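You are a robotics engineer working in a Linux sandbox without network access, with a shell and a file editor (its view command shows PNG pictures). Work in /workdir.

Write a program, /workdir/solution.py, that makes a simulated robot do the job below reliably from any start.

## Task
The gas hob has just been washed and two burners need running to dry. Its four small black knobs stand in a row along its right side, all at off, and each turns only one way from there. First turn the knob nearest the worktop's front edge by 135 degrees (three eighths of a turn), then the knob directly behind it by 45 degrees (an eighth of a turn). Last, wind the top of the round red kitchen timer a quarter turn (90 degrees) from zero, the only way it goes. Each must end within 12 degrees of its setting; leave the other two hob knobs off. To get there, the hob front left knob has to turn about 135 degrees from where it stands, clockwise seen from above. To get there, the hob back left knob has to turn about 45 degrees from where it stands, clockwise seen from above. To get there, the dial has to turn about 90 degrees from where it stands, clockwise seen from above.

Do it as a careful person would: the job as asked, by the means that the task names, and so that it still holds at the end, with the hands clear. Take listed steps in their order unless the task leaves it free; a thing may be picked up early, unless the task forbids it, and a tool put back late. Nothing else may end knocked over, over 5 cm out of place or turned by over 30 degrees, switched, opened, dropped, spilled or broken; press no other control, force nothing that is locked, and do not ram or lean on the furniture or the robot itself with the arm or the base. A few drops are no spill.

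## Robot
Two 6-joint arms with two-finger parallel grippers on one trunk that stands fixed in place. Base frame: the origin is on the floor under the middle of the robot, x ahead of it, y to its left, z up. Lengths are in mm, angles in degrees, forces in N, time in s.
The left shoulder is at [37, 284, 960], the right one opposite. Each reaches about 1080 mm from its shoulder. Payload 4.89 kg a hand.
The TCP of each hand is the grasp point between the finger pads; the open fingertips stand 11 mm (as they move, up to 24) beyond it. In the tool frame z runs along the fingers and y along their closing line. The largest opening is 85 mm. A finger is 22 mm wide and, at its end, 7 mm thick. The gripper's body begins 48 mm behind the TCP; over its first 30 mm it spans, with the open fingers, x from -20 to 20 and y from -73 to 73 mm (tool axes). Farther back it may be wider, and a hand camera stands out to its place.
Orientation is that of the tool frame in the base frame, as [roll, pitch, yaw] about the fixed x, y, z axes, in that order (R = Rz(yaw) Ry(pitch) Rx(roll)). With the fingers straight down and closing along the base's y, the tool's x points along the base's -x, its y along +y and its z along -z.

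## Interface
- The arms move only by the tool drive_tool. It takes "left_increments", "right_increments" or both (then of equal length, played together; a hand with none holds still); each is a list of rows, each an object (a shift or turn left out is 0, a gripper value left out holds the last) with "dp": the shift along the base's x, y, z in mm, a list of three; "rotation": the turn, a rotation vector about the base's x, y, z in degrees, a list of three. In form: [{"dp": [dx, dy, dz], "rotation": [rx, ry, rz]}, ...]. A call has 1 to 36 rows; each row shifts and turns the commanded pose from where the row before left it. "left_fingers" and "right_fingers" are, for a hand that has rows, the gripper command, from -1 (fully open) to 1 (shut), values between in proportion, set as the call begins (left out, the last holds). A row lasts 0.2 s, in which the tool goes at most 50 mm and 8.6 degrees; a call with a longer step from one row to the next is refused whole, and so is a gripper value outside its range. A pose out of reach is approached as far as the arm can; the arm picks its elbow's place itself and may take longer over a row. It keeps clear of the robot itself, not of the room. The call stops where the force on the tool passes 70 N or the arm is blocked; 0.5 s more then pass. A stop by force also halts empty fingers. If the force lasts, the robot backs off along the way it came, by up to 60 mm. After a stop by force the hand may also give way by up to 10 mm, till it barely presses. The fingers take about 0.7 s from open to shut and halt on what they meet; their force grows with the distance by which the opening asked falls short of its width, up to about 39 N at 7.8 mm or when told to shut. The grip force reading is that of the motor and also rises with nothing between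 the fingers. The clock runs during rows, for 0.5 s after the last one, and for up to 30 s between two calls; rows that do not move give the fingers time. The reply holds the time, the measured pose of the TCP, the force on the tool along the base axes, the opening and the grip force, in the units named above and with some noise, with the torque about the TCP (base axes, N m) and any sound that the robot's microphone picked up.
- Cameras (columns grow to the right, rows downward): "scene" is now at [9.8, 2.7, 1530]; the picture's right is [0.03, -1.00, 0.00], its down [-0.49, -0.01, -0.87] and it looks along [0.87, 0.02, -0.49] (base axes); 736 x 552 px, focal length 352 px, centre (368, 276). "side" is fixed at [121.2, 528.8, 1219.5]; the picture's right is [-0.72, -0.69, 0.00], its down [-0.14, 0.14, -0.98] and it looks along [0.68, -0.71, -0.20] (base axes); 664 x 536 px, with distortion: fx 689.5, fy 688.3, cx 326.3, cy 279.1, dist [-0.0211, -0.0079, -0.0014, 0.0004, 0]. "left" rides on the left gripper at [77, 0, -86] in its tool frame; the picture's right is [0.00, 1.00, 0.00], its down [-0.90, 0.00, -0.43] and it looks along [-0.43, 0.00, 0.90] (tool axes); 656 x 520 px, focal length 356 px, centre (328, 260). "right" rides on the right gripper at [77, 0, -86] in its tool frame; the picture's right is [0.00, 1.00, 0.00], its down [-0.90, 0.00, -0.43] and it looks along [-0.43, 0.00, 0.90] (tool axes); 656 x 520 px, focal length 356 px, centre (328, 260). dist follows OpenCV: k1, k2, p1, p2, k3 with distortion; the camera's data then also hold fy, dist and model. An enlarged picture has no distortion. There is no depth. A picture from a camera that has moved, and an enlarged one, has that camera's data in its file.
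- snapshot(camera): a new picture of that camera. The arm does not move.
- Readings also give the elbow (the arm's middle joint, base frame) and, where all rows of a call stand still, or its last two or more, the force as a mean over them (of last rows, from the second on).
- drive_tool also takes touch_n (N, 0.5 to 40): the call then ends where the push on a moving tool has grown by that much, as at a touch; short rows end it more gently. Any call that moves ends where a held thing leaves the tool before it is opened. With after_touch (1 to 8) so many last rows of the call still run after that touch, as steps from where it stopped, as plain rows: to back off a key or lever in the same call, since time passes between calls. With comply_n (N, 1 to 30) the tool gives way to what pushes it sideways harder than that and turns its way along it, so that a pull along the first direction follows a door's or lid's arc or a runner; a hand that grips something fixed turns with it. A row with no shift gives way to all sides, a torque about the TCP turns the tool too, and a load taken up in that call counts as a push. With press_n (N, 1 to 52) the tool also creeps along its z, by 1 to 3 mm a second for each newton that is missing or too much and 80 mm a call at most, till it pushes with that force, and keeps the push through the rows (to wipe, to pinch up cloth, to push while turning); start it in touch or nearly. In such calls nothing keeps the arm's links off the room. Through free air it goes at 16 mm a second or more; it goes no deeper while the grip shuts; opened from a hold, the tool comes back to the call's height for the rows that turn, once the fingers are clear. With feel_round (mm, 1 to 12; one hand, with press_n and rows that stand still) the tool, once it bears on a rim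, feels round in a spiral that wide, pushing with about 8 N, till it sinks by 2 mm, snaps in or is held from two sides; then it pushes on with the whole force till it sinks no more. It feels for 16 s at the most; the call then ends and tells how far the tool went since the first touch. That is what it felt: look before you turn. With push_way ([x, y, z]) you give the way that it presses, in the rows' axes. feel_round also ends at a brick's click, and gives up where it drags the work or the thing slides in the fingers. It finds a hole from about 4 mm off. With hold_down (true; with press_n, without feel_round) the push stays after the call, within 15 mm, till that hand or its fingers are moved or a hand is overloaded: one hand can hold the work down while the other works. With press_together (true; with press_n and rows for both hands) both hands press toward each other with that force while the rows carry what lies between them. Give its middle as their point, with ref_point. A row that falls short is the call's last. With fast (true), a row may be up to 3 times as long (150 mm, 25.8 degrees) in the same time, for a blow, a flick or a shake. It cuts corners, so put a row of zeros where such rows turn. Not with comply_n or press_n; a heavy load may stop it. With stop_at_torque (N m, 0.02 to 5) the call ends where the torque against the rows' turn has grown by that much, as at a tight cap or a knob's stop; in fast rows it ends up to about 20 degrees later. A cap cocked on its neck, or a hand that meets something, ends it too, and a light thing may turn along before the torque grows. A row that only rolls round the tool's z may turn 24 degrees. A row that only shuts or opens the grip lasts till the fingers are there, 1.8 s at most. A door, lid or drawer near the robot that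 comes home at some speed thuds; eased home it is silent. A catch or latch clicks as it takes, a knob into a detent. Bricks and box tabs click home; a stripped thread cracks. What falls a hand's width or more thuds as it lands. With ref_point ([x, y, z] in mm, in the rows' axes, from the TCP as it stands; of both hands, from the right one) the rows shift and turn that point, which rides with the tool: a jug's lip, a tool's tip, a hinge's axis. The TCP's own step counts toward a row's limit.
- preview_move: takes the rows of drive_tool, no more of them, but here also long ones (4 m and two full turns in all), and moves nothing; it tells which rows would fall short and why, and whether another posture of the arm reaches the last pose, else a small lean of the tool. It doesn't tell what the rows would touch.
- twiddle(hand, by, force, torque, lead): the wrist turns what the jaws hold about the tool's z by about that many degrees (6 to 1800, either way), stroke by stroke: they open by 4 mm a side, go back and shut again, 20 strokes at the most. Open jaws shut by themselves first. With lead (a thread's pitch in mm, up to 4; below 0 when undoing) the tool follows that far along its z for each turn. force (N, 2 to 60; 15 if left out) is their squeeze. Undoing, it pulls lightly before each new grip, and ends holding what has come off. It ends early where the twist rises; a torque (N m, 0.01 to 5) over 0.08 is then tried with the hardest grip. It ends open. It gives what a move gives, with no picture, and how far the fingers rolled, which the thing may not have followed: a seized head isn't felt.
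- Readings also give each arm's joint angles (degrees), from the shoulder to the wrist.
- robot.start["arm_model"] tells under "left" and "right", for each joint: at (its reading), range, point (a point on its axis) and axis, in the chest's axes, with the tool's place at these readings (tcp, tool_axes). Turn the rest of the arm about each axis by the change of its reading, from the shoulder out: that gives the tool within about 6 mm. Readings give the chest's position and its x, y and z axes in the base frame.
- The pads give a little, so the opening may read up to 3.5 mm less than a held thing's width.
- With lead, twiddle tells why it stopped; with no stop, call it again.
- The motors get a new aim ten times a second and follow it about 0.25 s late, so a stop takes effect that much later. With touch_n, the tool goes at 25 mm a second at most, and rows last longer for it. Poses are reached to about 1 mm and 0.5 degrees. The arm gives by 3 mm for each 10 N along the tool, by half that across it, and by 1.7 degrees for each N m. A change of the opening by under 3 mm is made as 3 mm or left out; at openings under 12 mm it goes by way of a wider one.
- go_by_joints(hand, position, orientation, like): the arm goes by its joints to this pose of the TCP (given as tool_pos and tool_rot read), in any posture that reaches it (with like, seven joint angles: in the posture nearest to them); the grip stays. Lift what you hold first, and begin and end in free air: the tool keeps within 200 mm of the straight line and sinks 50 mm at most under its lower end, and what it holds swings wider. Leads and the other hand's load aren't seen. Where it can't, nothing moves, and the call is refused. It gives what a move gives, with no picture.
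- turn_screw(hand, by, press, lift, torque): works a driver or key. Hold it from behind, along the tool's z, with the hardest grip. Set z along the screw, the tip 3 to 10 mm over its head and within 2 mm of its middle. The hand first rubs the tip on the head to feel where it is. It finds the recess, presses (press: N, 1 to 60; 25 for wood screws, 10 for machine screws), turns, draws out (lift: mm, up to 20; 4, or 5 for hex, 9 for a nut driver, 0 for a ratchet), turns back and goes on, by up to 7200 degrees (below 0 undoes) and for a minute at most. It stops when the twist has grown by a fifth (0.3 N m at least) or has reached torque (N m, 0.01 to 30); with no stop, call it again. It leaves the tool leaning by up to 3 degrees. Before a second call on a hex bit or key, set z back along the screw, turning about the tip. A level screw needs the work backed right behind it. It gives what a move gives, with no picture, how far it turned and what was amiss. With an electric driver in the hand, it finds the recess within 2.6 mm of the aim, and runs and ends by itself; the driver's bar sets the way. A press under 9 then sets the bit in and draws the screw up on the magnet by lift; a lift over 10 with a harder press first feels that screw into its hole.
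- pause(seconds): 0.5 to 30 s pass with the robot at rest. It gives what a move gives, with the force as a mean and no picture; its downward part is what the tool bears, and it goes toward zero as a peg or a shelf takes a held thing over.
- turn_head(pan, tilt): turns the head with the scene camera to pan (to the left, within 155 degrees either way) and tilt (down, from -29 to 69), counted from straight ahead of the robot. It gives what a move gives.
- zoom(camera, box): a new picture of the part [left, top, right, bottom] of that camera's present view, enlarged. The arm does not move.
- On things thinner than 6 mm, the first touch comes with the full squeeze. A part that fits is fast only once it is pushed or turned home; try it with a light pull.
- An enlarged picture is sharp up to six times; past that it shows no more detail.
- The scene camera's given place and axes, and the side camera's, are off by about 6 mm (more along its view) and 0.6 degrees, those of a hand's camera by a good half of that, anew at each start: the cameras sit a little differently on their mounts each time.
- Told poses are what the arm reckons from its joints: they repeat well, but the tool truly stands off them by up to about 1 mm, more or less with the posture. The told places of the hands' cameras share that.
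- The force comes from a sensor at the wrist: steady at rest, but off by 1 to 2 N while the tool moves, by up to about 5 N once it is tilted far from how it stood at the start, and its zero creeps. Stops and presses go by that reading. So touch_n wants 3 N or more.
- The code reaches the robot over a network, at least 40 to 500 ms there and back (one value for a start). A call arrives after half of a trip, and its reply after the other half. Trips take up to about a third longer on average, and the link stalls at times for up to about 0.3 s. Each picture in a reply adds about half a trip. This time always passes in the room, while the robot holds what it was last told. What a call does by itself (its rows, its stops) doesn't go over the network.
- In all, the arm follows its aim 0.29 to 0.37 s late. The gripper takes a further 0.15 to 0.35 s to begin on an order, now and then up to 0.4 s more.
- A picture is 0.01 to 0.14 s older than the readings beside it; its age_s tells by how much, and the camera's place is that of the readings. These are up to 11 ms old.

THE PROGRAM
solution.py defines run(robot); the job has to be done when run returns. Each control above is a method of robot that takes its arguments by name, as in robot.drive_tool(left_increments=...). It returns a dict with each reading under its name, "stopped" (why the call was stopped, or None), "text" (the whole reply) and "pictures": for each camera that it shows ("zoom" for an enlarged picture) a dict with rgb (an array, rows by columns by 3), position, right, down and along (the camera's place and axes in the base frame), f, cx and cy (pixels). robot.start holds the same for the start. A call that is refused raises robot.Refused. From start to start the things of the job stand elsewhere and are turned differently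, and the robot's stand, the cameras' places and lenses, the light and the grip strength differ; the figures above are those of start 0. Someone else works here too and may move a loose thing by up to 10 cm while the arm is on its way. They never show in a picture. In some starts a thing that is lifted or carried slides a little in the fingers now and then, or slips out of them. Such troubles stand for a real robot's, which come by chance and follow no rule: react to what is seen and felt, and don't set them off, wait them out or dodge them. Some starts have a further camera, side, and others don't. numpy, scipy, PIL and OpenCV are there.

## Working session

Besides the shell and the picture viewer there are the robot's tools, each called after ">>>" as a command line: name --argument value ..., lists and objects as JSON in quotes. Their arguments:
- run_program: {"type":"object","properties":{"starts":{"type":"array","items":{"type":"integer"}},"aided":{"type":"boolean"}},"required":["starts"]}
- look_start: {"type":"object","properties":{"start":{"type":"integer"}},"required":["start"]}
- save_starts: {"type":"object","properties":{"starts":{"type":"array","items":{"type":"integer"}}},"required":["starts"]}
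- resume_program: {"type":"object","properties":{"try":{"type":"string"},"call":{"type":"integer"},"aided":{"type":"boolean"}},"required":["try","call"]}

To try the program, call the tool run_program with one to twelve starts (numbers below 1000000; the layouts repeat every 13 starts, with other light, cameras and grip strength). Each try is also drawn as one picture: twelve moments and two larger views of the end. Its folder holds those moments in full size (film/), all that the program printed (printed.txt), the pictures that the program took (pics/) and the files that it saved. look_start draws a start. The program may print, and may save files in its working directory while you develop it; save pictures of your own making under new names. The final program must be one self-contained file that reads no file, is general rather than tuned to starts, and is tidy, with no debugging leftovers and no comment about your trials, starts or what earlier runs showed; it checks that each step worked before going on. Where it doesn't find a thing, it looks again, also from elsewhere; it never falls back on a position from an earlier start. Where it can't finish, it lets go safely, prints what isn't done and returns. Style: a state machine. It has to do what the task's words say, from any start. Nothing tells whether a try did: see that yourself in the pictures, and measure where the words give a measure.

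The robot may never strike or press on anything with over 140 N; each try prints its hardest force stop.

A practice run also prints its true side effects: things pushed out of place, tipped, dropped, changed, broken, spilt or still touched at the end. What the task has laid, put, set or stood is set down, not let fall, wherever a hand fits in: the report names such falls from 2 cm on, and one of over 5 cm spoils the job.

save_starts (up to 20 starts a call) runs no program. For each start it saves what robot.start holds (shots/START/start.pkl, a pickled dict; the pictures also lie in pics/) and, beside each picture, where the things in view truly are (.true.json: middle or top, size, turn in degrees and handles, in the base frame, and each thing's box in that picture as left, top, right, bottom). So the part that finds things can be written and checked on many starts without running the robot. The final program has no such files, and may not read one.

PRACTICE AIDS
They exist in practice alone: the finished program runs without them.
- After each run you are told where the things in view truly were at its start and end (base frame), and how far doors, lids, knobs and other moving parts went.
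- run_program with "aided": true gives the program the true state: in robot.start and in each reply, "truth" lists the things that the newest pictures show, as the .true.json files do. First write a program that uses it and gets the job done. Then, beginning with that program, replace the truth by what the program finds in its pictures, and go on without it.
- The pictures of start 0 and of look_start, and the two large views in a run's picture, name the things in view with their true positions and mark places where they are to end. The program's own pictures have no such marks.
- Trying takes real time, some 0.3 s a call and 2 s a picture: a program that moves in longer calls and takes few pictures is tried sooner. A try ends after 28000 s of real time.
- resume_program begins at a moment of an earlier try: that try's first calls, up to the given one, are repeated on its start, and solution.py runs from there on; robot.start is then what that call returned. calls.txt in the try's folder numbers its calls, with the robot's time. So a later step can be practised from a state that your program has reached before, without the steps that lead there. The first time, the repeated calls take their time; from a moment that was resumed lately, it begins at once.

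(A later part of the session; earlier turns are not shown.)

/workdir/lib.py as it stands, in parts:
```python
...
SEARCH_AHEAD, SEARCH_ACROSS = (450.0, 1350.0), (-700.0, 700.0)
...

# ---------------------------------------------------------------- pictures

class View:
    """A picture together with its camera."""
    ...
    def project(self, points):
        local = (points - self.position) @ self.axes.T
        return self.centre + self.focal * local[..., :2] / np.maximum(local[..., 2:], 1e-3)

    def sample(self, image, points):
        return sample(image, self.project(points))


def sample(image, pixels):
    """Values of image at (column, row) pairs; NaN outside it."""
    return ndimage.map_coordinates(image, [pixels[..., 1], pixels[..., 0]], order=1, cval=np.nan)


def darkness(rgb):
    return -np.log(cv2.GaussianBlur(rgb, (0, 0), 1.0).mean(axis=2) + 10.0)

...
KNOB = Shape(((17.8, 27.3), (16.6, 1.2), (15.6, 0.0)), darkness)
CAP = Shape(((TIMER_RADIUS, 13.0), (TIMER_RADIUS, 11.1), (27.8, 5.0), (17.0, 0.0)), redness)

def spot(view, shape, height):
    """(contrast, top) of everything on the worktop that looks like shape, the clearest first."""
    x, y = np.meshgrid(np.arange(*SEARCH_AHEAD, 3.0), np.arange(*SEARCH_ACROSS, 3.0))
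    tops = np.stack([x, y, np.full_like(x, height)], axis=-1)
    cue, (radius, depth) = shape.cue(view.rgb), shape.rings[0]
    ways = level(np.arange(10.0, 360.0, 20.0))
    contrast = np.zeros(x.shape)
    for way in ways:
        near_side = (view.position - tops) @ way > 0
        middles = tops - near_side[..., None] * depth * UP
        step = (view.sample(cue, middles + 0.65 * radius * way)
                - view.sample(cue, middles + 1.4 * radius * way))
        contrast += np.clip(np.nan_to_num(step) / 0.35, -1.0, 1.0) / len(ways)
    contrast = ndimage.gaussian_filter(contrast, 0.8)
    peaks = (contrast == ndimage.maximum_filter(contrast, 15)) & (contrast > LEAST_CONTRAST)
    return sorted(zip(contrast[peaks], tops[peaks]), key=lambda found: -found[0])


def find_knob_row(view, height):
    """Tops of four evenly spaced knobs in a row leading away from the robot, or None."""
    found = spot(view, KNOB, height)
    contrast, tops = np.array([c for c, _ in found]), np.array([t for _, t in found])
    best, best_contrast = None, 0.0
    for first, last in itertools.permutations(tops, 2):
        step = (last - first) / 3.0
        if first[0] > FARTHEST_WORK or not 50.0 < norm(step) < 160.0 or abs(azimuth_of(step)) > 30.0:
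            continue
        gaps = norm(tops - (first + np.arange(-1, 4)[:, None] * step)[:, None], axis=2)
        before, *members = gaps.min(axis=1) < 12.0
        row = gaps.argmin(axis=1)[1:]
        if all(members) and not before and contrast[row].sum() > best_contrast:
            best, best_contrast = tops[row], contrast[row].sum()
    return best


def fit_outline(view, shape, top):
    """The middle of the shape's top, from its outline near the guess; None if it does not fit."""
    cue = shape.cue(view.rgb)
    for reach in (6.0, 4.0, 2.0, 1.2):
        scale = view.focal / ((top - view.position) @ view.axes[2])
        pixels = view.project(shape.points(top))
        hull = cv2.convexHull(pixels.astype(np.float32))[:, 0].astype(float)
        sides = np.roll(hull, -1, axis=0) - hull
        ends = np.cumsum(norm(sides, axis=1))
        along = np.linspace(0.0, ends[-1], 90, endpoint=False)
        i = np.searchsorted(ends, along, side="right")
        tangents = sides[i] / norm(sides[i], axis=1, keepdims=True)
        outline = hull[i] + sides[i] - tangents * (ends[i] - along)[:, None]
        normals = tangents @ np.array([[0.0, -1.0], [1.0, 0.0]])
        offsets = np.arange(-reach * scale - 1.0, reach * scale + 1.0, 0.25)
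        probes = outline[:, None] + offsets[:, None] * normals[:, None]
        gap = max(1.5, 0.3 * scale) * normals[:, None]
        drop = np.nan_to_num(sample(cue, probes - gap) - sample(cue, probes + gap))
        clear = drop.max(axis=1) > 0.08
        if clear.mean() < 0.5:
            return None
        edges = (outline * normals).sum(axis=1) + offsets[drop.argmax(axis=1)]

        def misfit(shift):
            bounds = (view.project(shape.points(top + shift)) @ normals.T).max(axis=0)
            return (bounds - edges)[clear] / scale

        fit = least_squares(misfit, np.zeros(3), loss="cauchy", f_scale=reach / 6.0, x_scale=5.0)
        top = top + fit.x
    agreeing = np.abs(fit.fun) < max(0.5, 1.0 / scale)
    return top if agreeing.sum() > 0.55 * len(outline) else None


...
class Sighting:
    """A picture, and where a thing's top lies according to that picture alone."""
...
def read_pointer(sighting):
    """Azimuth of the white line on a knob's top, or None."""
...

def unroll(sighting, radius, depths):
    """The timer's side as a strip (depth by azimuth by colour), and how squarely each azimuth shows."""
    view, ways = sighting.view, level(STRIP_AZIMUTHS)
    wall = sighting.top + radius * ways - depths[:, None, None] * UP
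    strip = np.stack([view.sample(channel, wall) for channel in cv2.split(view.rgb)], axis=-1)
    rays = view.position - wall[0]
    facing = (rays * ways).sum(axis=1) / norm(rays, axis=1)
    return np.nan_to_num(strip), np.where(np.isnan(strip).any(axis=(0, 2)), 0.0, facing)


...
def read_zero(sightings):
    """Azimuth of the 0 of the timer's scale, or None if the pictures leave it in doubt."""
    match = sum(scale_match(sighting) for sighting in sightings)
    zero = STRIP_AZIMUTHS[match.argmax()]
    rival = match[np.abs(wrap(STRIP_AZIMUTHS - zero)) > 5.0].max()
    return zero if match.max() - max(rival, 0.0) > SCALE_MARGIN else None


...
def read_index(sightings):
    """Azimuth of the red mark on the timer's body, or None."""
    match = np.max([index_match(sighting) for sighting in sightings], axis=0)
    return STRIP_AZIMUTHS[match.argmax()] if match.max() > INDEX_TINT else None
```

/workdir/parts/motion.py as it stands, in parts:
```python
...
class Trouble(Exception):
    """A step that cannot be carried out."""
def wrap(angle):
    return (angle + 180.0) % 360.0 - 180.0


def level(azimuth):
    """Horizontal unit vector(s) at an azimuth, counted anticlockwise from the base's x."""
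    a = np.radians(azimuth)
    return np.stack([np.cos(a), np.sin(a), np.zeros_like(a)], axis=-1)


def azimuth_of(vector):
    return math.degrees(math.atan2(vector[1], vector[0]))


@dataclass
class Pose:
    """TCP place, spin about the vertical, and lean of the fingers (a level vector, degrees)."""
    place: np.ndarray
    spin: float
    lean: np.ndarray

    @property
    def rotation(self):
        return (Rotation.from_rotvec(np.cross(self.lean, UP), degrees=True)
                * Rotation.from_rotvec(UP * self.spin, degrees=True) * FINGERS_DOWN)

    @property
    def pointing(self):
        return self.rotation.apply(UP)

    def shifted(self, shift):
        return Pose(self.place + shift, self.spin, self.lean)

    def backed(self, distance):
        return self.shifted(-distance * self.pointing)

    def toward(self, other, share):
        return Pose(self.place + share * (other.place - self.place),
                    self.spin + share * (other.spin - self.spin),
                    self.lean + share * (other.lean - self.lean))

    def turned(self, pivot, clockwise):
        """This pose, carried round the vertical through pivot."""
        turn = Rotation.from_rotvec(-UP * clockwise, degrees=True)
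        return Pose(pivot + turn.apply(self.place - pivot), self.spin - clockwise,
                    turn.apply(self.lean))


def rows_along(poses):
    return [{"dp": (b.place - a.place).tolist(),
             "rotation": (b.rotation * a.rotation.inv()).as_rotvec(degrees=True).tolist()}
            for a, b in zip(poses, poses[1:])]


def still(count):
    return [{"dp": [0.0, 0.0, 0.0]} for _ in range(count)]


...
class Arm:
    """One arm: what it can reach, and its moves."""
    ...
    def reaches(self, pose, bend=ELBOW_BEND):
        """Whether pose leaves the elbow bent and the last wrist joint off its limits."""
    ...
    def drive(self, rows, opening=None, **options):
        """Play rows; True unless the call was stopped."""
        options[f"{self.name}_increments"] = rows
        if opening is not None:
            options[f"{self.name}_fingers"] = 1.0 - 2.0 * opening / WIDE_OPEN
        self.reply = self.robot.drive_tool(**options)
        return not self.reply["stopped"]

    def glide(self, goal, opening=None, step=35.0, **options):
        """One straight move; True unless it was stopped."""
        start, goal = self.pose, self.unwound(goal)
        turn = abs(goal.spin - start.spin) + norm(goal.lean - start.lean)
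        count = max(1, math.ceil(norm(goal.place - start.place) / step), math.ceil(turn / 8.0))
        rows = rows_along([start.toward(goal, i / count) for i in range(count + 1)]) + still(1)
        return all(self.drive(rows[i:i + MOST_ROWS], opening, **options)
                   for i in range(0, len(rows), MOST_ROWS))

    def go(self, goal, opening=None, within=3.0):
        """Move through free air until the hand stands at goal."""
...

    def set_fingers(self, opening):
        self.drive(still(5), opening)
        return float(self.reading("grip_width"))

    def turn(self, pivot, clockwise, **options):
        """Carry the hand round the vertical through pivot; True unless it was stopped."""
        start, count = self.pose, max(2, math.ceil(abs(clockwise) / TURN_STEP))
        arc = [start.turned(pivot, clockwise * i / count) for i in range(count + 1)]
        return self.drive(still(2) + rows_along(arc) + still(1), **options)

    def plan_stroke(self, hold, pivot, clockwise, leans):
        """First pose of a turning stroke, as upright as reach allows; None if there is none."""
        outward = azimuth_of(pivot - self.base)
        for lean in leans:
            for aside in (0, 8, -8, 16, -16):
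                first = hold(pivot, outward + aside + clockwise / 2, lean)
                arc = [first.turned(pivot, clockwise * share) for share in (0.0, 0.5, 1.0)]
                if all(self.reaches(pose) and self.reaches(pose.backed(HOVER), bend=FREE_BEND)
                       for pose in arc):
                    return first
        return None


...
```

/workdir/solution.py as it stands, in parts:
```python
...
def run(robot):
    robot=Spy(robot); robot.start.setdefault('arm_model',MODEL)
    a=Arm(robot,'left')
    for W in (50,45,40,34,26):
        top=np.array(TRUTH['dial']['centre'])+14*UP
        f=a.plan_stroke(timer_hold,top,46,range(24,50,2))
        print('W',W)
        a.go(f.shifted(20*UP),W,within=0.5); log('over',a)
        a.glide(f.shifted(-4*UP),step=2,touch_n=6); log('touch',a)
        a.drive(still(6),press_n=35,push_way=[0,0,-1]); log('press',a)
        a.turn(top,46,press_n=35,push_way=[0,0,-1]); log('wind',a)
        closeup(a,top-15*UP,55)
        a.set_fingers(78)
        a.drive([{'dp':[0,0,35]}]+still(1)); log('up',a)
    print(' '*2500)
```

```bash
cd /workdir; cat > parts/head.py <<'E'
"""Turn on two hob knobs, then wind the kitchen timer a quarter turn.

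The head camera finds the things; a hand camera places them exactly and reads the knobs'
pointers and the timer's scale before and after every stroke. A knob is gripped and turned.
The timer stands loose, so the fingertips bear on its cap: that holds its body fast on the
worktop while the cap turns.

Lengths are in mm, angles in degrees, forces in N, all in the robot's base frame.
"""
import functools
import itertools
import math
from dataclasses import dataclass, field

import cv2
import numpy as np
from numpy.linalg import norm
from scipy import ndimage
from scipy.optimize import least_squares
from scipy.spatial.transform import Rotation

# The job; all turns are clockwise seen from above.
KNOB_SETTINGS = (("front knob", 135.0), ("second knob", 45.0))
TIMER_SETTING = 90.0
CLOSE_ENOUGH = 5.0
TIMER_RUN_DOWN = 0.1        # degrees a second: sixty minutes to a full turn
TIMER_LEAD = 2.5            # what it runs down while it is checked and the hand withdraws
MOST_STROKES = 8            # for each thing
MOST_RECOVERIES = 6

# The robot.
UP = np.array([0.0, 0.0, 1.0])
FINGERS_DOWN = Rotation.from_matrix(np.diag([-1.0, 1.0, -1.0]))
HAND_CAMERA = np.array([77.0, 0.0, -86.0])
MOUNT_PLAY = np.array([3.5, 3.5, 7.0, 0.007, 0.007, 0.007])     # mm and radians, camera axes
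REST_OFFSET = np.array([400.0, 0.0, 220.0])                     # from the arm's base
WIDE_OPEN = 85.3
MOST_ROWS = 36
TURN_STEP = 5.0
ELBOW_BEND, FREE_BEND = 22.0, 16.0      # least bend in contact and in free air
SHORTEST_SPAN = 300.0
ROLL_LIMIT = 160.0
HOVER = 65.0

# Holding a knob.
KNOB_OPENING = 52.0
KNOB_WIDTHS = (29.0, 41.0)
KNOB_GRIP_DEPTH = 12.0      # of the grip, under the knob's top
KNOB_PAD_REACH = 18.0       # of the grip, beyond the TCP
KNOB_TORQUE_LIMIT = 1.0     # N m
KNOB_LEANS = range(0, 32, 2)

# Bearing on the timer.
TIMER_RADIUS = 31.0
TIMER_OPENING = 26.0
FINGERTIP_CORNER = np.array([10.5, 0.0, 24.0])      # tool frame, at that opening
TIMER_PUSH, HARDEST_PUSH = 32.0, 48.0
TIMER_LEANS = range(6, 48, 2)

# Looking.
USUAL_WORKTOP = 900.0       # only a first guess; heights are measured
KNOB_HEIGHT, TIMER_HEIGHT = 30.0, 60.0
SEARCH_MIDDLE, SEARCH_EXTENT = np.array([900.0, 0.0]), np.array([450.0, 700.0])
FARTHEST_WORK = 1120.0
LEAST_CONTRAST = 0.5
STRIP_AZIMUTHS = np.arange(0.0, 360.0, 0.5)
NUMERAL_DEPTHS = np.arange(13.5, 19.7, 0.25)        # under the timer's top
INDEX_DEPTHS = np.arange(31.0, 37.0, 0.5)
SCALE_NUMERALS = (0, 10, 20, 40, 50)
SCALE_MARGIN = 40.0
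INDEX_TINT = 0.12


E
python3 - <<'E'
s=open('parts/motion.py').read()
a=s.index('    def plan_stroke(self'); 
s=s[:a]+'''    def plan_stroke(self, hold, top, clockwise, leans):
        """(first pose, angle) of the next stroke of a turn, as upright as reach allows.

        Far from the robot the hand has to lean outward, and long turns are split up.
        """
        outward = azimuth_of(top - self.base)
        for longest, most_lean in ((180.0, 16.0), (50.0, 34.0), (25.0, 90.0)):
            stroke = clockwise / max(1, math.ceil(abs(clockwise) / longest))
            for lean, aside in itertools.product(leans, (0, 8, -8, 16, -16)):
                if lean > most_lean:
                    break
                first = hold(top, outward + aside + stroke / 2, lean)
                arc = [first.turned(top, stroke * share) for share in (0.0, 0.5, 1.0)]
                if all(self.reaches(pose) and self.reaches(pose.backed(HOVER), FREE_BEND)
                       for pose in arc):
                    return first, stroke
        raise Trouble(f"the {self.name} arm cannot reach that far")

    def overview(self, point, spin):
        """Pose from which the hand camera looks down at point and on along the azimuth spin."""
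        for lean, distance in itertools.product((20, 30, 40, 50), (200.0, 160.0)):
            pose = Pose(point, spin, lean * level(spin)).backed(distance)
            if self.reaches(pose, FREE_BEND):
                return pose
        raise Trouble(f"the {self.name} arm cannot look that far")

    def side_view(self, top, azimuth):
        """Pose over the timer from which the hand camera sees its side near an azimuth, or None."""
        outward = level(azimuth_of(top - self.base))
        choices = itertools.product((0, 15, -15, 30, -30, 45, -45, 60, -60), (0, 25, -25, 50, -50),
                                    (0, 10, 20, 30, 40), (130, 110, 90))
        for aside, twist, lean, distance in sorted(
                choices, key=lambda c: 2 * abs(c[0]) + 0.4 * abs(c[1]) + 0.7 * c[2] - c[3]):
            pose = Pose(np.zeros(3), azimuth + aside + twist - 180.0, lean * outward)
            rotation = pose.rotation
            pose.place = top + distance * level(azimuth + aside) - rotation.apply(HAND_CAMERA)
            pose.place[2] = top[2] + 48.0 + 55.0 * math.sin(math.radians(lean))
            rim = top + TIMER_RADIUS * level(azimuth + aside + np.array([-60.0, 0.0, 60.0]))
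            rays = rotation.inv().apply(rim - 25.0 * UP - pose.place) - HAND_CAMERA
            inward, across = -rays[:, 0] / rays[:, 2], np.abs(rays[:, 1] / rays[:, 2])
            before_fingers = (inward > -0.05) & (inward < 0.58) & (across < 0.7)
            between_fingers = (inward > 0.0) & (inward < 1.1) & (across < 0.36)
            if np.all(before_fingers | between_fingers) and self.reaches(pose, FREE_BEND):
                return pose
        return None


def knob_hold(top, spin, lean):
    """Pose in which the ends of the pads lie against the side of a knob."""
    return Pose(top - KNOB_GRIP_DEPTH * UP, spin, lean * level(spin)).backed(KNOB_PAD_REACH)


def timer_hold(top, spin, lean):
    """Pose in which the low corners of the fingertips rest on the cap, either side of its middle."""
    pose = Pose(top, spin, lean * level(spin))
    return pose.shifted(-pose.rotation.apply(FINGERTIP_CORNER))


'''
s=s.replace('''    def set_fingers(self, opening):''','''    def park(self):
        if norm(self.pose.place - self.rest.place) > 20.0:
            self.go(self.rest, WIDE_OPEN)

    def set_fingers(self, opening):''')
s=s.replace('''        """Carry the hand round the vertical through pivot; True unless it was stopped."""
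''','''        """Carry the hand round the vertical through pivot; returns how far it went."""
''').replace('''        return self.drive(still(2) + rows_along(arc) + still(1), **options)
''','''        self.drive(still(2) + rows_along(arc) + still(1), **options)
        return start.spin - self.pose.spin
''')
s=s.replace('''        return all(self.drive(rows[i:i + MOST_ROWS], opening, **options)
''','''        if opening is not None and abs(opening - self.reading("grip_width")) > 3.0:
            rows += still(5 - len(rows))
        return all(self.drive(rows[i:i + MOST_ROWS], opening, **options)
''')
open('parts/motion.py','w').write(s)

s=open('parts/vision.py').read()
s=s.replace('''def spot(view, shape, height):
    """(contrast, top) of everything on the worktop that looks like shape, the clearest first."""
    x, y = np.meshgrid(np.arange(*SEARCH_AHEAD, 3.0), np.arange(*SEARCH_ACROSS, 3.0))
''','''def spot(view, shape, height, middle=SEARCH_MIDDLE, extent=SEARCH_EXTENT):
    """(contrast, top) of all that looks like shape with its top at height, the clearest first."""
    x, y = np.meshgrid(*map(np.arange, middle[:2] - extent, middle[:2] + extent, (3.0, 3.0)))
''')
s=s.replace('''        before, *members = gaps.min(axis=1) < 12.0
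        row = gaps.argmin(axis=1)[1:]
        if all(members) and not before and contrast[row].sum() > best_contrast:
            best, best_contrast = tops[row], contrast[row].sum()
''','''        nearest = gaps.argmin(axis=1)
        before, *members = np.where(gaps.min(axis=1) < 12.0, contrast[nearest], 0.0)
        if before < 0.85 * min(members) and sum(members) > best_contrast:
            best, best_contrast = tops[nearest[1:]], sum(members)
''')
s=s.replace('''def fit_outline(view, shape, top):
    """The middle of the shape's top, from its outline near the guess; None if it does not fit."""
''','''def fit_outline(view, shape, top, least_share=0.55):
    """The middle of the shape's top, from its outline near the guess; None if too little fits."""
''').replace("if clear.mean() < 0.5:","if clear.mean() < least_share:").replace("agreeing.sum() > 0.55 * len(outline)","agreeing.sum() > least_share * len(outline)")
s=s.replace('''    def sample(self, image, points):
        return sample(image, self.project(points))
''','''    def sample(self, image, points):
        return sample(image, self.project(points))

    def box_round(self, point, radius):
        """A box of the picture's own proportions that takes in a ball round point."""
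        size = np.array(self.rgb.shape[1::-1], dtype=float)
        half = self.focal * radius / ((point - self.position) @ self.axes[2])
        half = size * np.clip(half / size[1], 1.0 / 12.0, 0.45)
        middle = np.clip(self.project(point), half, size - half)
        return [int(edge) for edge in (*(middle - half), *(middle + half))]
''')
s+='''@dataclass
class Track:
    """A thing that stands still: the best knowledge of its top, and the sightings it rests on."""
    shape: Shape
    top: np.ndarray
    sightings: list = field(default_factory=list)


class Eye:
    """A hand camera. Seeing things from several sides tells how it really sits on its mount."""

    def __init__(self, robot, name):
        self.robot, self.name, self.tracks = robot, name, []

    def snapshot(self):
        return View(self.robot.snapshot(camera=self.name)["pictures"][self.name])

    def sight(self, shape, guess, within, least_share=0.55):
        """A close look at the shape nearest to guess, or None."""
        wide = self.snapshot()
        spots = [top for _, top in spot(wide, shape, guess[2], guess, within)]
        for top in sorted(spots, key=lambda top: norm(top - guess))[:2]:
            box = wide.box_round(top - 15.0 * UP, shape.rings[0][0] + 28.0)
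            close = View(self.robot.zoom(camera=self.name, box=box)["pictures"]["zoom"])
            top = fit_outline(close, shape, top, least_share)
            if top is not None:
                return Sighting(close, top)
        return None

    def start_track(self, shape, guess):
        self.tracks = [track for track in self.tracks if track.sightings]
        self.tracks.append(Track(shape, guess))
        return self.tracks[-1]

    def observe(self, track, within=40.0):
        """Look at a thing and place it anew; returns the sighting, or None if it is not seen."""
        sighting = self.sight(track.shape, track.top, within)
        if sighting is not None:
            track.sightings.append(sighting)
            if not self.adjust():
                self.tracks = [other for other in self.tracks if other is not track]
                raise Trouble("it is no longer where it was seen before")
        return sighting

    def adjust(self):
        """Fit the tops of all tracks and the mount's error; False if the sightings disagree."""
        tracks = [track for track in self.tracks if track.sightings]

        def misfit(unknowns):
            mount, tops = unknowns[:6] * MOUNT_PLAY, unknowns[6:].reshape(-1, 3)
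            errors = [unknowns[:6]]
            for track, top in zip(tracks, tops):
                for seen in track.sightings:
                    ray = seen.view.axes @ (seen.top - seen.view.position)
                    error = seen.view.axes @ (seen.top - top) + mount[:3] + np.cross(mount[3:], ray)
                    deep = (error @ ray) * ray / (ray @ ray)
                    errors.append((error - deep) / (0.5 + 0.001 * norm(ray)) + deep / (0.02 * norm(ray)))
            return np.concatenate(errors)

        start = np.concatenate([np.zeros(6)] + [track.sightings[-1].top for track in tracks])
        fit = least_squares(misfit, start, loss="soft_l1", f_scale=1.5)
        if np.abs(fit.fun).max() > 6.0:
            return False
        for track, top in zip(tracks, fit.x[6:].reshape(-1, 3)):
            track.top = top
        return True


'''
open('parts/vision.py','w').write(s)
E
cat > parts/job.py <<'E'
# ---------------------------------------------------------------- the job

@dataclass
class Knob:
    name: str
    setting: float
    track: Track = None
    off: float = None           # azimuth of its pointer at off
    turned: float = 0.0
    strokes: int = 0
    done: bool = False

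    def read(self, sightings):
        """Take its turn from the pointer in these pictures; False if none of them shows it."""
        azimuths = [a for a in map(read_pointer, sightings) if a is not None]
        if not azimuths:
            return False
        pointer = azimuths[0] + np.median(wrap(np.array(azimuths) - azimuths[0]))
        if self.off is None:
            self.off = pointer
        self.turned = wrap(self.off - pointer)
        return True


@dataclass
class Timer:
    track: Track = None
    zero: float = None          # azimuth of its scale's 0, while the timer is being followed
    wound: float = 0.0
    wound_at: float = 0.0       # the time at which it stood at wound
    push: float = TIMER_PUSH
    strokes: int = 0
    done: bool = False

    def stands_at(self, time):
        return max(0.0, self.wound - TIMER_RUN_DOWN * (time - self.wound_at))


class Job:
    """The state machine. Each state is a method that returns the next state, or None at the end."""

    def __init__(self, robot):
        self.robot = robot
        self.arms = [Arm(robot, name) for name in ("left", "right")]
        self.eyes = {arm.name: Eye(robot, arm.name) for arm in self.arms}
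        self.arm = self.arms[0]
        self.knobs = [Knob(name, setting) for name, setting in KNOB_SETTINGS]
        self.timer = Timer()
        self.recoveries = 0

    def run(self):
        state = self.make_room
        while state is not None:
            try:
                state = state()
            except (Trouble, self.robot.Refused) as trouble:
                print(f"{state.__name__}: {trouble}")
                self.recoveries += 1
                self.let_go()
                state = self.make_room if self.recoveries <= MOST_RECOVERIES else self.give_up

    # ---- helpers

    @property
    def eye(self):
        return self.eyes[self.arm.name]

    @property
    def knob(self):
        """The knob whose turn it is, or None."""
        return next((knob for knob in self.knobs if not knob.done), None)

    @property
    def time(self):
        return max(arm.reply["t"] for arm in self.arms)

    @property
    def left_to_wind(self):
        return TIMER_SETTING + TIMER_LEAD - self.timer.stands_at(self.time)

    def take_arm(self, point):
        """Work with the arm nearest to point, and keep the other one out of the way."""
        self.arm, other = sorted(self.arms, key=lambda arm: norm(point - arm.base))
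        other.park()

    def let_go(self):
        """Open the working hand a little and lift it clear; also used after trouble."""
        try:
            self.arm.set_fingers(min(WIDE_OPEN, self.arm.reading("grip_width") + 18.0))
            pose = self.arm.pose
            if pose.place[2] < self.arm.rest.place[2] - HOVER:
                self.arm.glide(pose.backed(HOVER))
        except self.robot.Refused as refusal:
            print(f"let_go: {refusal}")

    def search_views(self):
        """Pictures of the worktop, first from the head, then from each hand."""
        height, width = self.robot.start["pictures"]["scene"]["rgb"].shape[:2]
        box = [width // 4, height // 4, 3 * width // 4, 3 * height // 4]
        for pan in np.roll((0, 18, -18), self.recoveries):
            self.robot.turn_head(pan=int(pan), tilt=36)
            yield View(self.robot.zoom(camera="scene", box=box)["pictures"]["zoom"])
        for across in (100.0, 300.0, -100.0, -300.0):
            point = np.array([750.0, across, USUAL_WORKTOP + 100.0])
            self.take_arm(point)
            self.arm.go(self.arm.overview(point, 0.0), WIDE_OPEN)
            yield self.eye.snapshot()

    def look_along_stroke(self, track, hold, clockwise, leans):
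        """Look at a thing from over the end, middle and start of its stroke, to find its axis."""
        first, stroke = self.arm.plan_stroke(hold, track.top, clockwise, leans)
        sightings = []
        for pose in [first.turned(track.top, stroke * share) for share in (1.0, 0.5, 0.0)]:
            self.arm.go(pose.backed(HOVER), WIDE_OPEN)
            sightings.append(self.eye.observe(track))
        sightings = [sighting for sighting in sightings if sighting is not None]
        if len(sightings) < 2:
            raise Trouble("it is not seen from close by")
        return sightings

    def look_at_timer_side(self, azimuth):
        """Look at the timer's side at an azimuth, unless it was seen already or cannot be."""
        track = self.timer.track
        if any(faces(sighting, azimuth) > 0.3 for sighting in track.sightings):
            return
        pose = self.arm.side_view(track.top, azimuth)
        if pose is not None:
            self.arm.go(pose, WIDE_OPEN)
            self.eye.observe(track)

    # ---- states

    def make_room(self):
        for arm in self.arms:
            arm.park()
        return self.find_knobs if self.knob else self.find_timer

    def find_knobs(self):
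        height = USUAL_WORKTOP + KNOB_HEIGHT
        for view in self.search_views():
            row = find_knob_row(view, height)
            if row is None:
                continue
            self.take_arm(row[1])
            self.arm.go(self.arm.overview(row[0], azimuth_of(row[3] - row[0])), WIDE_OPEN)
            row = find_knob_row(self.eye.snapshot(), height)
            if row is not None:
                for knob, top in zip(self.knobs, row):
                    knob.track = self.eye.start_track(KNOB, top)
                    self.eye.observe(knob.track)
                if all(knob.track.sightings for knob in self.knobs):
                    return self.aim_at_knob
            self.arm.park()
        raise Trouble("the row of knobs is not found")

    def aim_at_knob(self):
        knob = self.knob
        if knob.strokes >= MOST_STROKES:
            return self.give_up
        sightings = self.look_along_stroke(knob.track, knob_hold, knob.setting - knob.turned, KNOB_LEANS)
        if not knob.read(sightings):
            raise Trouble(f"the {knob.name}'s pointer is not seen")
        return self.check_knob if abs(knob.setting - knob.turned) < CLOSE_ENOUGH else self.turn_knob

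    def turn_knob(self):
        arm, knob, top = self.arm, self.knob, self.knob.track.top
        first, stroke = arm.plan_stroke(knob_hold, top, knob.setting - knob.turned, KNOB_LEANS)
        arm.go(first.backed(35.0), KNOB_OPENING, within=0.6)
        if not arm.glide(first, step=5.0, touch_n=8.0):
            raise Trouble(f"the fingers met something on their way round the {knob.name}")
        if not KNOB_WIDTHS[0] < arm.set_fingers(0.0) < KNOB_WIDTHS[1]:
            raise Trouble(f"the fingers did not close on the {knob.name}")
        knob.strokes += 1
        arm.turn(top, stroke, stop_at_torque=KNOB_TORQUE_LIMIT)
        arm.set_fingers(KNOB_OPENING)
        arm.go(arm.pose.backed(HOVER))
        return self.check_knob

    def check_knob(self):
        knob, here = self.knob, self.arm.pose
        for back in (0.0, 20.0, 40.0):
            if back:
                self.arm.go(here.turned(knob.track.top, -back))
            sighting = self.eye.observe(knob.track)
            if sighting is not None and knob.read([sighting]):
                break
        else:
            raise Trouble(f"the {knob.name}'s pointer is not seen")
        print(f"The {knob.name} stands at {knob.turned:.1f} degrees.")
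        knob.done = abs(knob.setting - knob.turned) < CLOSE_ENOUGH
        return self.aim_at_knob if self.knob else self.make_room

    def find_timer(self):
        height = self.knobs[0].track.top[2] - KNOB_HEIGHT + TIMER_HEIGHT
        self.timer.zero = None
        for view in self.search_views():
            for top in [top for _, top in spot(view, CAP, height) if top[0] < FARTHEST_WORK][:2]:
                self.take_arm(top)
                self.arm.go(self.arm.overview(top, azimuth_of(top - self.arm.base)), WIDE_OPEN)
                track = self.timer.track = self.eye.start_track(CAP, top)
                if self.eye.observe(track, within=160.0) is not None:
                    if all(norm(track.top - self.arm.base) < norm(track.top - other.base) + 40.0
                           for other in self.arms):
                        return self.read_timer
                self.arm.park()
        raise Trouble("the timer is not found")

    def read_timer(self):
        timer, sightings = self.timer, self.timer.track.sightings
        near_side = azimuth_of(self.arm.base - timer.track.top)
        for aside in (0.0, 70.0, -70.0, 130.0, -130.0):
            if read_zero(sightings) is not None:
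                break
            self.look_at_timer_side(near_side + aside)
        zero = read_zero(sightings)
        if zero is None:
            raise Trouble("the timer's scale cannot be read")
        if timer.zero is not None:
            timer.wound -= wrap(zero - timer.zero)      # what the fingertips slipped on the cap
        timer.zero = zero
        expected = timer.stands_at(self.time)
        for aside in (0.0, -60.0, 60.0, -120.0, 120.0, 180.0):
            if read_index(sightings) is not None:
                break
            self.look_at_timer_side(zero + expected + aside)
        index = read_index(sightings)
        if index is None:
            print(f"The timer's mark is hidden; by its cap alone it stands at {expected:.1f} degrees.")
        else:
            reading = wrap(index - zero)
            if not -10.0 < reading < expected + 15.0:
                raise Trouble(f"the timer cannot really stand at {reading:.0f} degrees")
            if reading < expected - CLOSE_ENOUGH:
                timer.push = min(HARDEST_PUSH, timer.push + 8.0)
            timer.wound, timer.wound_at = reading if timer.strokes else 0.0, self.time
            print(f"The timer stands at {reading:.1f} degrees.")
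        timer.done = abs(self.left_to_wind) < CLOSE_ENOUGH + 1.0
        return self.withdraw if timer.done else self.aim_at_timer

    def aim_at_timer(self):
        timer = self.timer
        if timer.strokes >= MOST_STROKES:
            return self.give_up
        self.look_along_stroke(timer.track, timer_hold, self.left_to_wind, TIMER_LEANS)
        return self.wind_timer

    def wind_timer(self):
        arm, timer, top = self.arm, self.timer, self.timer.track.top
        first, stroke = arm.plan_stroke(timer_hold, top, self.left_to_wind, TIMER_LEANS)
        arm.go(first.shifted(18.0 * UP), TIMER_OPENING, within=0.6)
        if arm.glide(first.shifted(-15.0 * UP), step=2.0, touch_n=6.0):
            raise Trouble("the fingertips did not meet the timer")
        under_fingers = self.eye.sight(CAP, top, 30.0, least_share=0.35)
        if under_fingers is None or norm((under_fingers.top - timer.track.sightings[-1].top)[:2]) > 6.0:
            raise Trouble("the timer is not under the fingertips")
        bearing = {"press_n": timer.push, "push_way": [0.0, 0.0, -1.0]}
        arm.drive(still(6), **bearing)
        timer.strokes += 1
        turned = arm.turn(top, stroke, **bearing)
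        timer.wound, timer.wound_at = timer.stands_at(self.time) + turned, self.time
        timer.zero -= turned
        clear = arm.pose.backed(HOVER)
        arm.drive([{"dp": [0.0, 0.0, 35.0]}])
        arm.go(clear, WIDE_OPEN)
        timer.track = self.eye.start_track(CAP, top)
        if self.eye.observe(timer.track) is None:
            raise Trouble("the timer is not seen after the stroke")
        return self.read_timer

    def withdraw(self):
        for arm in self.arms:
            if not arm.glide(arm.rest, WIDE_OPEN):
                print(f"The {arm.name} arm was stopped on its way back.")
        return self.report

    def give_up(self):
        self.recoveries = 0
        return self.withdraw

    def report(self):
        missing = [knob.name for knob in self.knobs if not knob.done]
        missing += [] if self.timer.done else ["timer"]
        print("Not done: " + ", ".join(missing) + "." if missing else "Both knobs and the timer are set.")


def run(robot):
    Job(robot).run()
E
python3 - <<'E'
s=open('parts/vision.py').read()
s=s.replace('''def unroll(sighting, radius, depths):''','''def faces(sighting, azimuth):
    """Cosine of the angle at which the camera saw the timer's side at the azimuth(s)."""
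    ways = level(azimuth)
    rays = sighting.view.position - (sighting.top + TIMER_RADIUS * ways - 20.0 * UP)
    return (rays * ways).sum(axis=-1) / norm(rays, axis=-1)


def unroll(sighting, radius, depths):''')
s=s.replace('''    view, ways = sighting.view, level(STRIP_AZIMUTHS)
    wall = sighting.top + radius * ways - depths[:, None, None] * UP
''','''    view = sighting.view
    wall = sighting.top + radius * level(STRIP_AZIMUTHS) - depths[:, None, None] * UP
''').replace('''    rays = view.position - wall[0]
    facing = (rays * ways).sum(axis=1) / norm(rays, axis=1)
    return np.nan_to_num(strip), np.where(np.isnan(strip).any(axis=(0, 2)), 0.0, facing)
''','''    in_picture = ~np.isnan(strip).any(axis=(0, 2))
    return np.nan_to_num(strip), in_picture * faces(sighting, STRIP_AZIMUTHS)
''')
open('parts/vision.py','w').write(s)
s=open('parts/job.py').read()
s=s.replace('''            if not arm.glide(arm.rest, WIDE_OPEN):
                print(f"The {arm.name} arm was stopped on its way back.")
        return self.report

    def give_up(self):
        self.recoveries = 0
        return self.withdraw

''','''            try:
                arm.park()
            except (Trouble, self.robot.Refused) as trouble:
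                print(f"withdraw: {trouble}")
        return self.report

''').replace("self.give_up","self.withdraw")
open('parts/job.py','w').write(s)
E
cat > parts/dev.py <<'E'


np.set_printoptions(precision=1,suppress=True,linewidth=200)
_drive=Arm.drive
def _d(self,rows,opening=None,**o):
    ok=_drive(self,rows,opening,**o)
    if o or not ok or opening==0:
        p=self.pose
        print('  D',self.name[0],list(o),self.reply['t'],p.place,'s%.1f l%.1f'%(p.spin,norm(p.lean)),'F',self.reading('contact_force'),'Mz',self.reading('moment')[2],'w',self.reading('grip_width'),self.reading('grip_force'),'el',self.reading('joint angles')[3],'' if ok else 'STOP')
    return ok
Arm.drive=_d
_obs=Eye.observe
def _o(self,track,within=40.0):
    s=_obs(self,track,within)
    if s is None: print('  O none',track.top)
    elif track.shape is KNOB: print('  O knob',s.top,track.top,read_pointer(s))
    else: print('  O cap',s.top,track.top,read_zero([s]),read_index([s]))
    return s
Eye.observe=_o
_sight=Eye.sight
def _s(self,shape,guess,within,least_share=0.55):
    s=_sight(self,shape,guess,within,least_share)
    if least_share<0.5: print('  U',None if s is None else s.top)
    return s
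Eye.sight=_s
_run=run
def run(robot):
    _run(robot); print(' '*2500)
E
cat > build.sh <<'E'
#!/bin/sh
cat parts/head.py parts/motion.py parts/vision.py parts/job.py > lib.py
if [ "$1" = dev ]; then cat lib.py parts/dev.py > solution.py; else cp lib.py solution.py; fi
python3 -c "import solution"
E
chmod +x build.sh; ./build.sh dev
```

```text
(no output)
```

>>> run_program --starts '[0,1,10]'

```text
start 0: the program ran to its end; ended at 147 s after 103 calls; force stops 0; side effects: none; picture: runs/008_start0/film.png
truly, at the start (base frame, mm): hob front left knob middle [750.0, 165.0, 930.0], turned to 0.0 degrees (shut 0.0, open 160.0); hob back left knob middle [870.0, 165.0, 930.0], turned to 0.0 degrees (shut 0.0, open 160.0); dial middle [667.0, -161.0, 958.0], turned to 0.0 degrees (shut 0.0, open 355.0); kitchen timer middle [667.0, -161.0, 927.0], turned 128.0 degrees; oven temperature dial middle [639.0, 240.0, 810.0], turned to 0.0 degrees (shut 0.0, open 260.0)
truly, at the end (base frame, mm): hob front left knob middle [750.0, 165.0, 930.0], turned to 135.4 degrees (shut 0.0, open 160.0); hob back left knob middle [870.0, 165.0, 930.0], turned to 45.1 degrees (shut 0.0, open 160.0); dial middle [668.0, -161.0, 958.0], turned to 89.6 degrees (shut 0.0, open 355.0); kitchen timer middle [668.0, -161.0, 927.0], turned 127.0 degrees; oven mode dial middle [639.0, 580.0, 810.0], turned to 0.0 degrees (shut 0.0, open 270.0); oven temperature dial middle [639.0, 240.0, 810.0], turned to 0.0 degrees (shut 0.0, open 260.0)
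truly, parts that move: hob front left knob turns from 0 (shut) to 160 (open) degrees: 0 at the start, 0 to 135.4 on the way, 135.4 at the end; hob back left knob turns from 0 (shut) to 160 (open) degrees: 0 at the start, 0 to 45.1 on the way, 45.1 at the end; dial turns from 0 (shut) to 355 (open) degrees: 0 at the start, 0 to 91.1 on the way, 89.6 at the end; oven temperature dial turns from 0 (shut) to 260 (open) degrees: 0 at the start, 0 to 0 on the way, 0 at the end; oven mode dial turns from 0 (shut) to 270 (open) degrees: 0 at the start, 0 to 0 on the way, 0 at the end; hob back right knob turns from 0 (shut) to 160 (open) degrees: 0 at the start, 0 to 0 on the way, 0 at the end; hob front right knob turns from 0 (shut) to 160 (open) degrees: 0 at the start, 0 to 0 on the way, 0 at the end; top cutlery unit drawer slides from 0 (shut) to 445 (open) mm: 0 at the start, 0 to 0 on the way, 0 at the end

start 1: the program ran to its end; ended at 126 s after 84 calls; force stops 0; side effects: none; picture: runs/008_start1/film.png
truly, at the start (base frame, mm): hob front left knob middle [800.0, 65.0, 930.0], turned to 0.0 degrees (shut 0.0, open 160.0); hob back left knob middle [920.0, 65.0, 930.0], turned to 0.0 degrees (shut 0.0, open 160.0); dial middle [839.0, -191.0, 958.0], turned to 0.0 degrees (shut 0.0, open 355.0); kitchen timer middle [839.0, -191.0, 927.0], turned 82.0 degrees
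truly, at the end (base frame, mm): hob front left knob middle [800.0, 65.0, 930.0], turned to 134.5 degrees (shut 0.0, open 160.0); hob back left knob middle [920.0, 65.0, 930.0], turned to 45.1 degrees (shut 0.0, open 160.0); dial middle [839.0, -191.0, 958.0], turned to 89.9 degrees (shut 0.0, open 355.0); oven mode dial middle [689.0, 480.0, 810.0], turned to 0.0 degrees (shut 0.0, open 270.0); jam spoon middle [720.0, 780.0, 1064.0], turned -173.0 degrees
truly, parts that move: hob front left knob turns from 0 (shut) to 160 (open) degrees: 0 at the start, 0 to 134.5 on the way, 134.5 at the end; hob back left knob turns from 0 (shut) to 160 (open) degrees: 0 at the start, 0 to 45.1 on the way, 45.1 at the end; dial turns from 0 (shut) to 355 (open) degrees: 0 at the start, 0 to 91.5 on the way, 89.9 at the end; oven mode dial turns from 0 (shut) to 270 (open) degrees: 0 at the start, 0 to 0 on the way, 0 at the end; oven temperature dial turns from 0 (shut) to 260 (open) degrees: 0 at the start, 0 to 0 on the way, 0 at the end; hob back right knob turns from 0 (shut) to 160 (open) degrees: 0 at the start, 0 to 0 on the way, 0 at the end; hob front right knob turns from 0 (shut) to 160 (open) degrees: 0 at the start, 0 to 0 on the way, 0 at the end; top cutlery unit drawer slides from 0 (shut) to 445 (open) mm: 0 at the start, 0 to 0 on the way, 0 at the end

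start 10: the program ran to its end; ended at 131 s after 90 calls; force stops 0; side effects: none; picture: runs/008_start10/film.png
truly, at the start (base frame, mm): hob front left knob middle [750.0, 165.0, 930.0], turned to 0.0 degrees (shut 0.0, open 160.0); hob back left knob middle [870.0, 165.0, 930.0], turned to 0.0 degrees (shut 0.0, open 160.0); dial middle [952.0, 77.0, 958.0], turned to 0.0 degrees (shut 0.0, open 355.0); oven temperature dial middle [639.0, 240.0, 810.0], turned to 0.0 degrees (shut 0.0, open 260.0); oven mode dial middle [639.0, 580.0, 810.0], turned to 0.0 degrees (shut 0.0, open 270.0); yellow spoon rest middle [720.0, 761.0, 918.0], turned 8.0 degrees
truly, at the end (base frame, mm): hob front left knob middle [750.0, 165.0, 930.0], turned to 135.2 degrees (shut 0.0, open 160.0); hob back left knob middle [870.0, 165.0, 930.0], turned to 45.0 degrees (shut 0.0, open 160.0); dial middle [952.0, 77.0, 958.0], turned to 87.2 degrees (shut 0.0, open 355.0); oven mode dial middle [639.0, 580.0, 810.0], turned to 0.0 degrees (shut 0.0, open 270.0); oven temperature dial middle [639.0, 240.0, 810.0], turned to 0.0 degrees (shut 0.0, open 260.0)
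truly, parts that move: hob front left knob turns from 0 (shut) to 160 (open) degrees: 0 at the start, 0 to 135.2 on the way, 135.2 at the end; hob back left knob turns from 0 (shut) to 160 (open) degrees: 0 at the start, 0 to 45 on the way, 45 at the end; dial turns from 0 (shut) to 355 (open) degrees: 0 at the start, 0 to 88.1 on the way, 87.2 at the end; oven temperature dial turns from 0 (shut) to 260 (open) degrees: 0 at the start, 0 to 0 on the way, 0 at the end; oven mode dial turns from 0 (shut) to 270 (open) degrees: 0 at the start, 0 to 0 on the way, 0 at the end; hob back right knob turns from 0 (shut) to 160 (open) degrees: 0 at the start, 0 to 0 on the way, 0 at the end; hob front right knob turns from 0 (shut) to 160 (open) degrees: 0 at the start, 0 to 0 on the way, 0 at the end; top cutlery unit drawer slides from 0 (shut) to 445 (open) mm: 0 at the start, 0 to 0 on the way, 0 at the end
```

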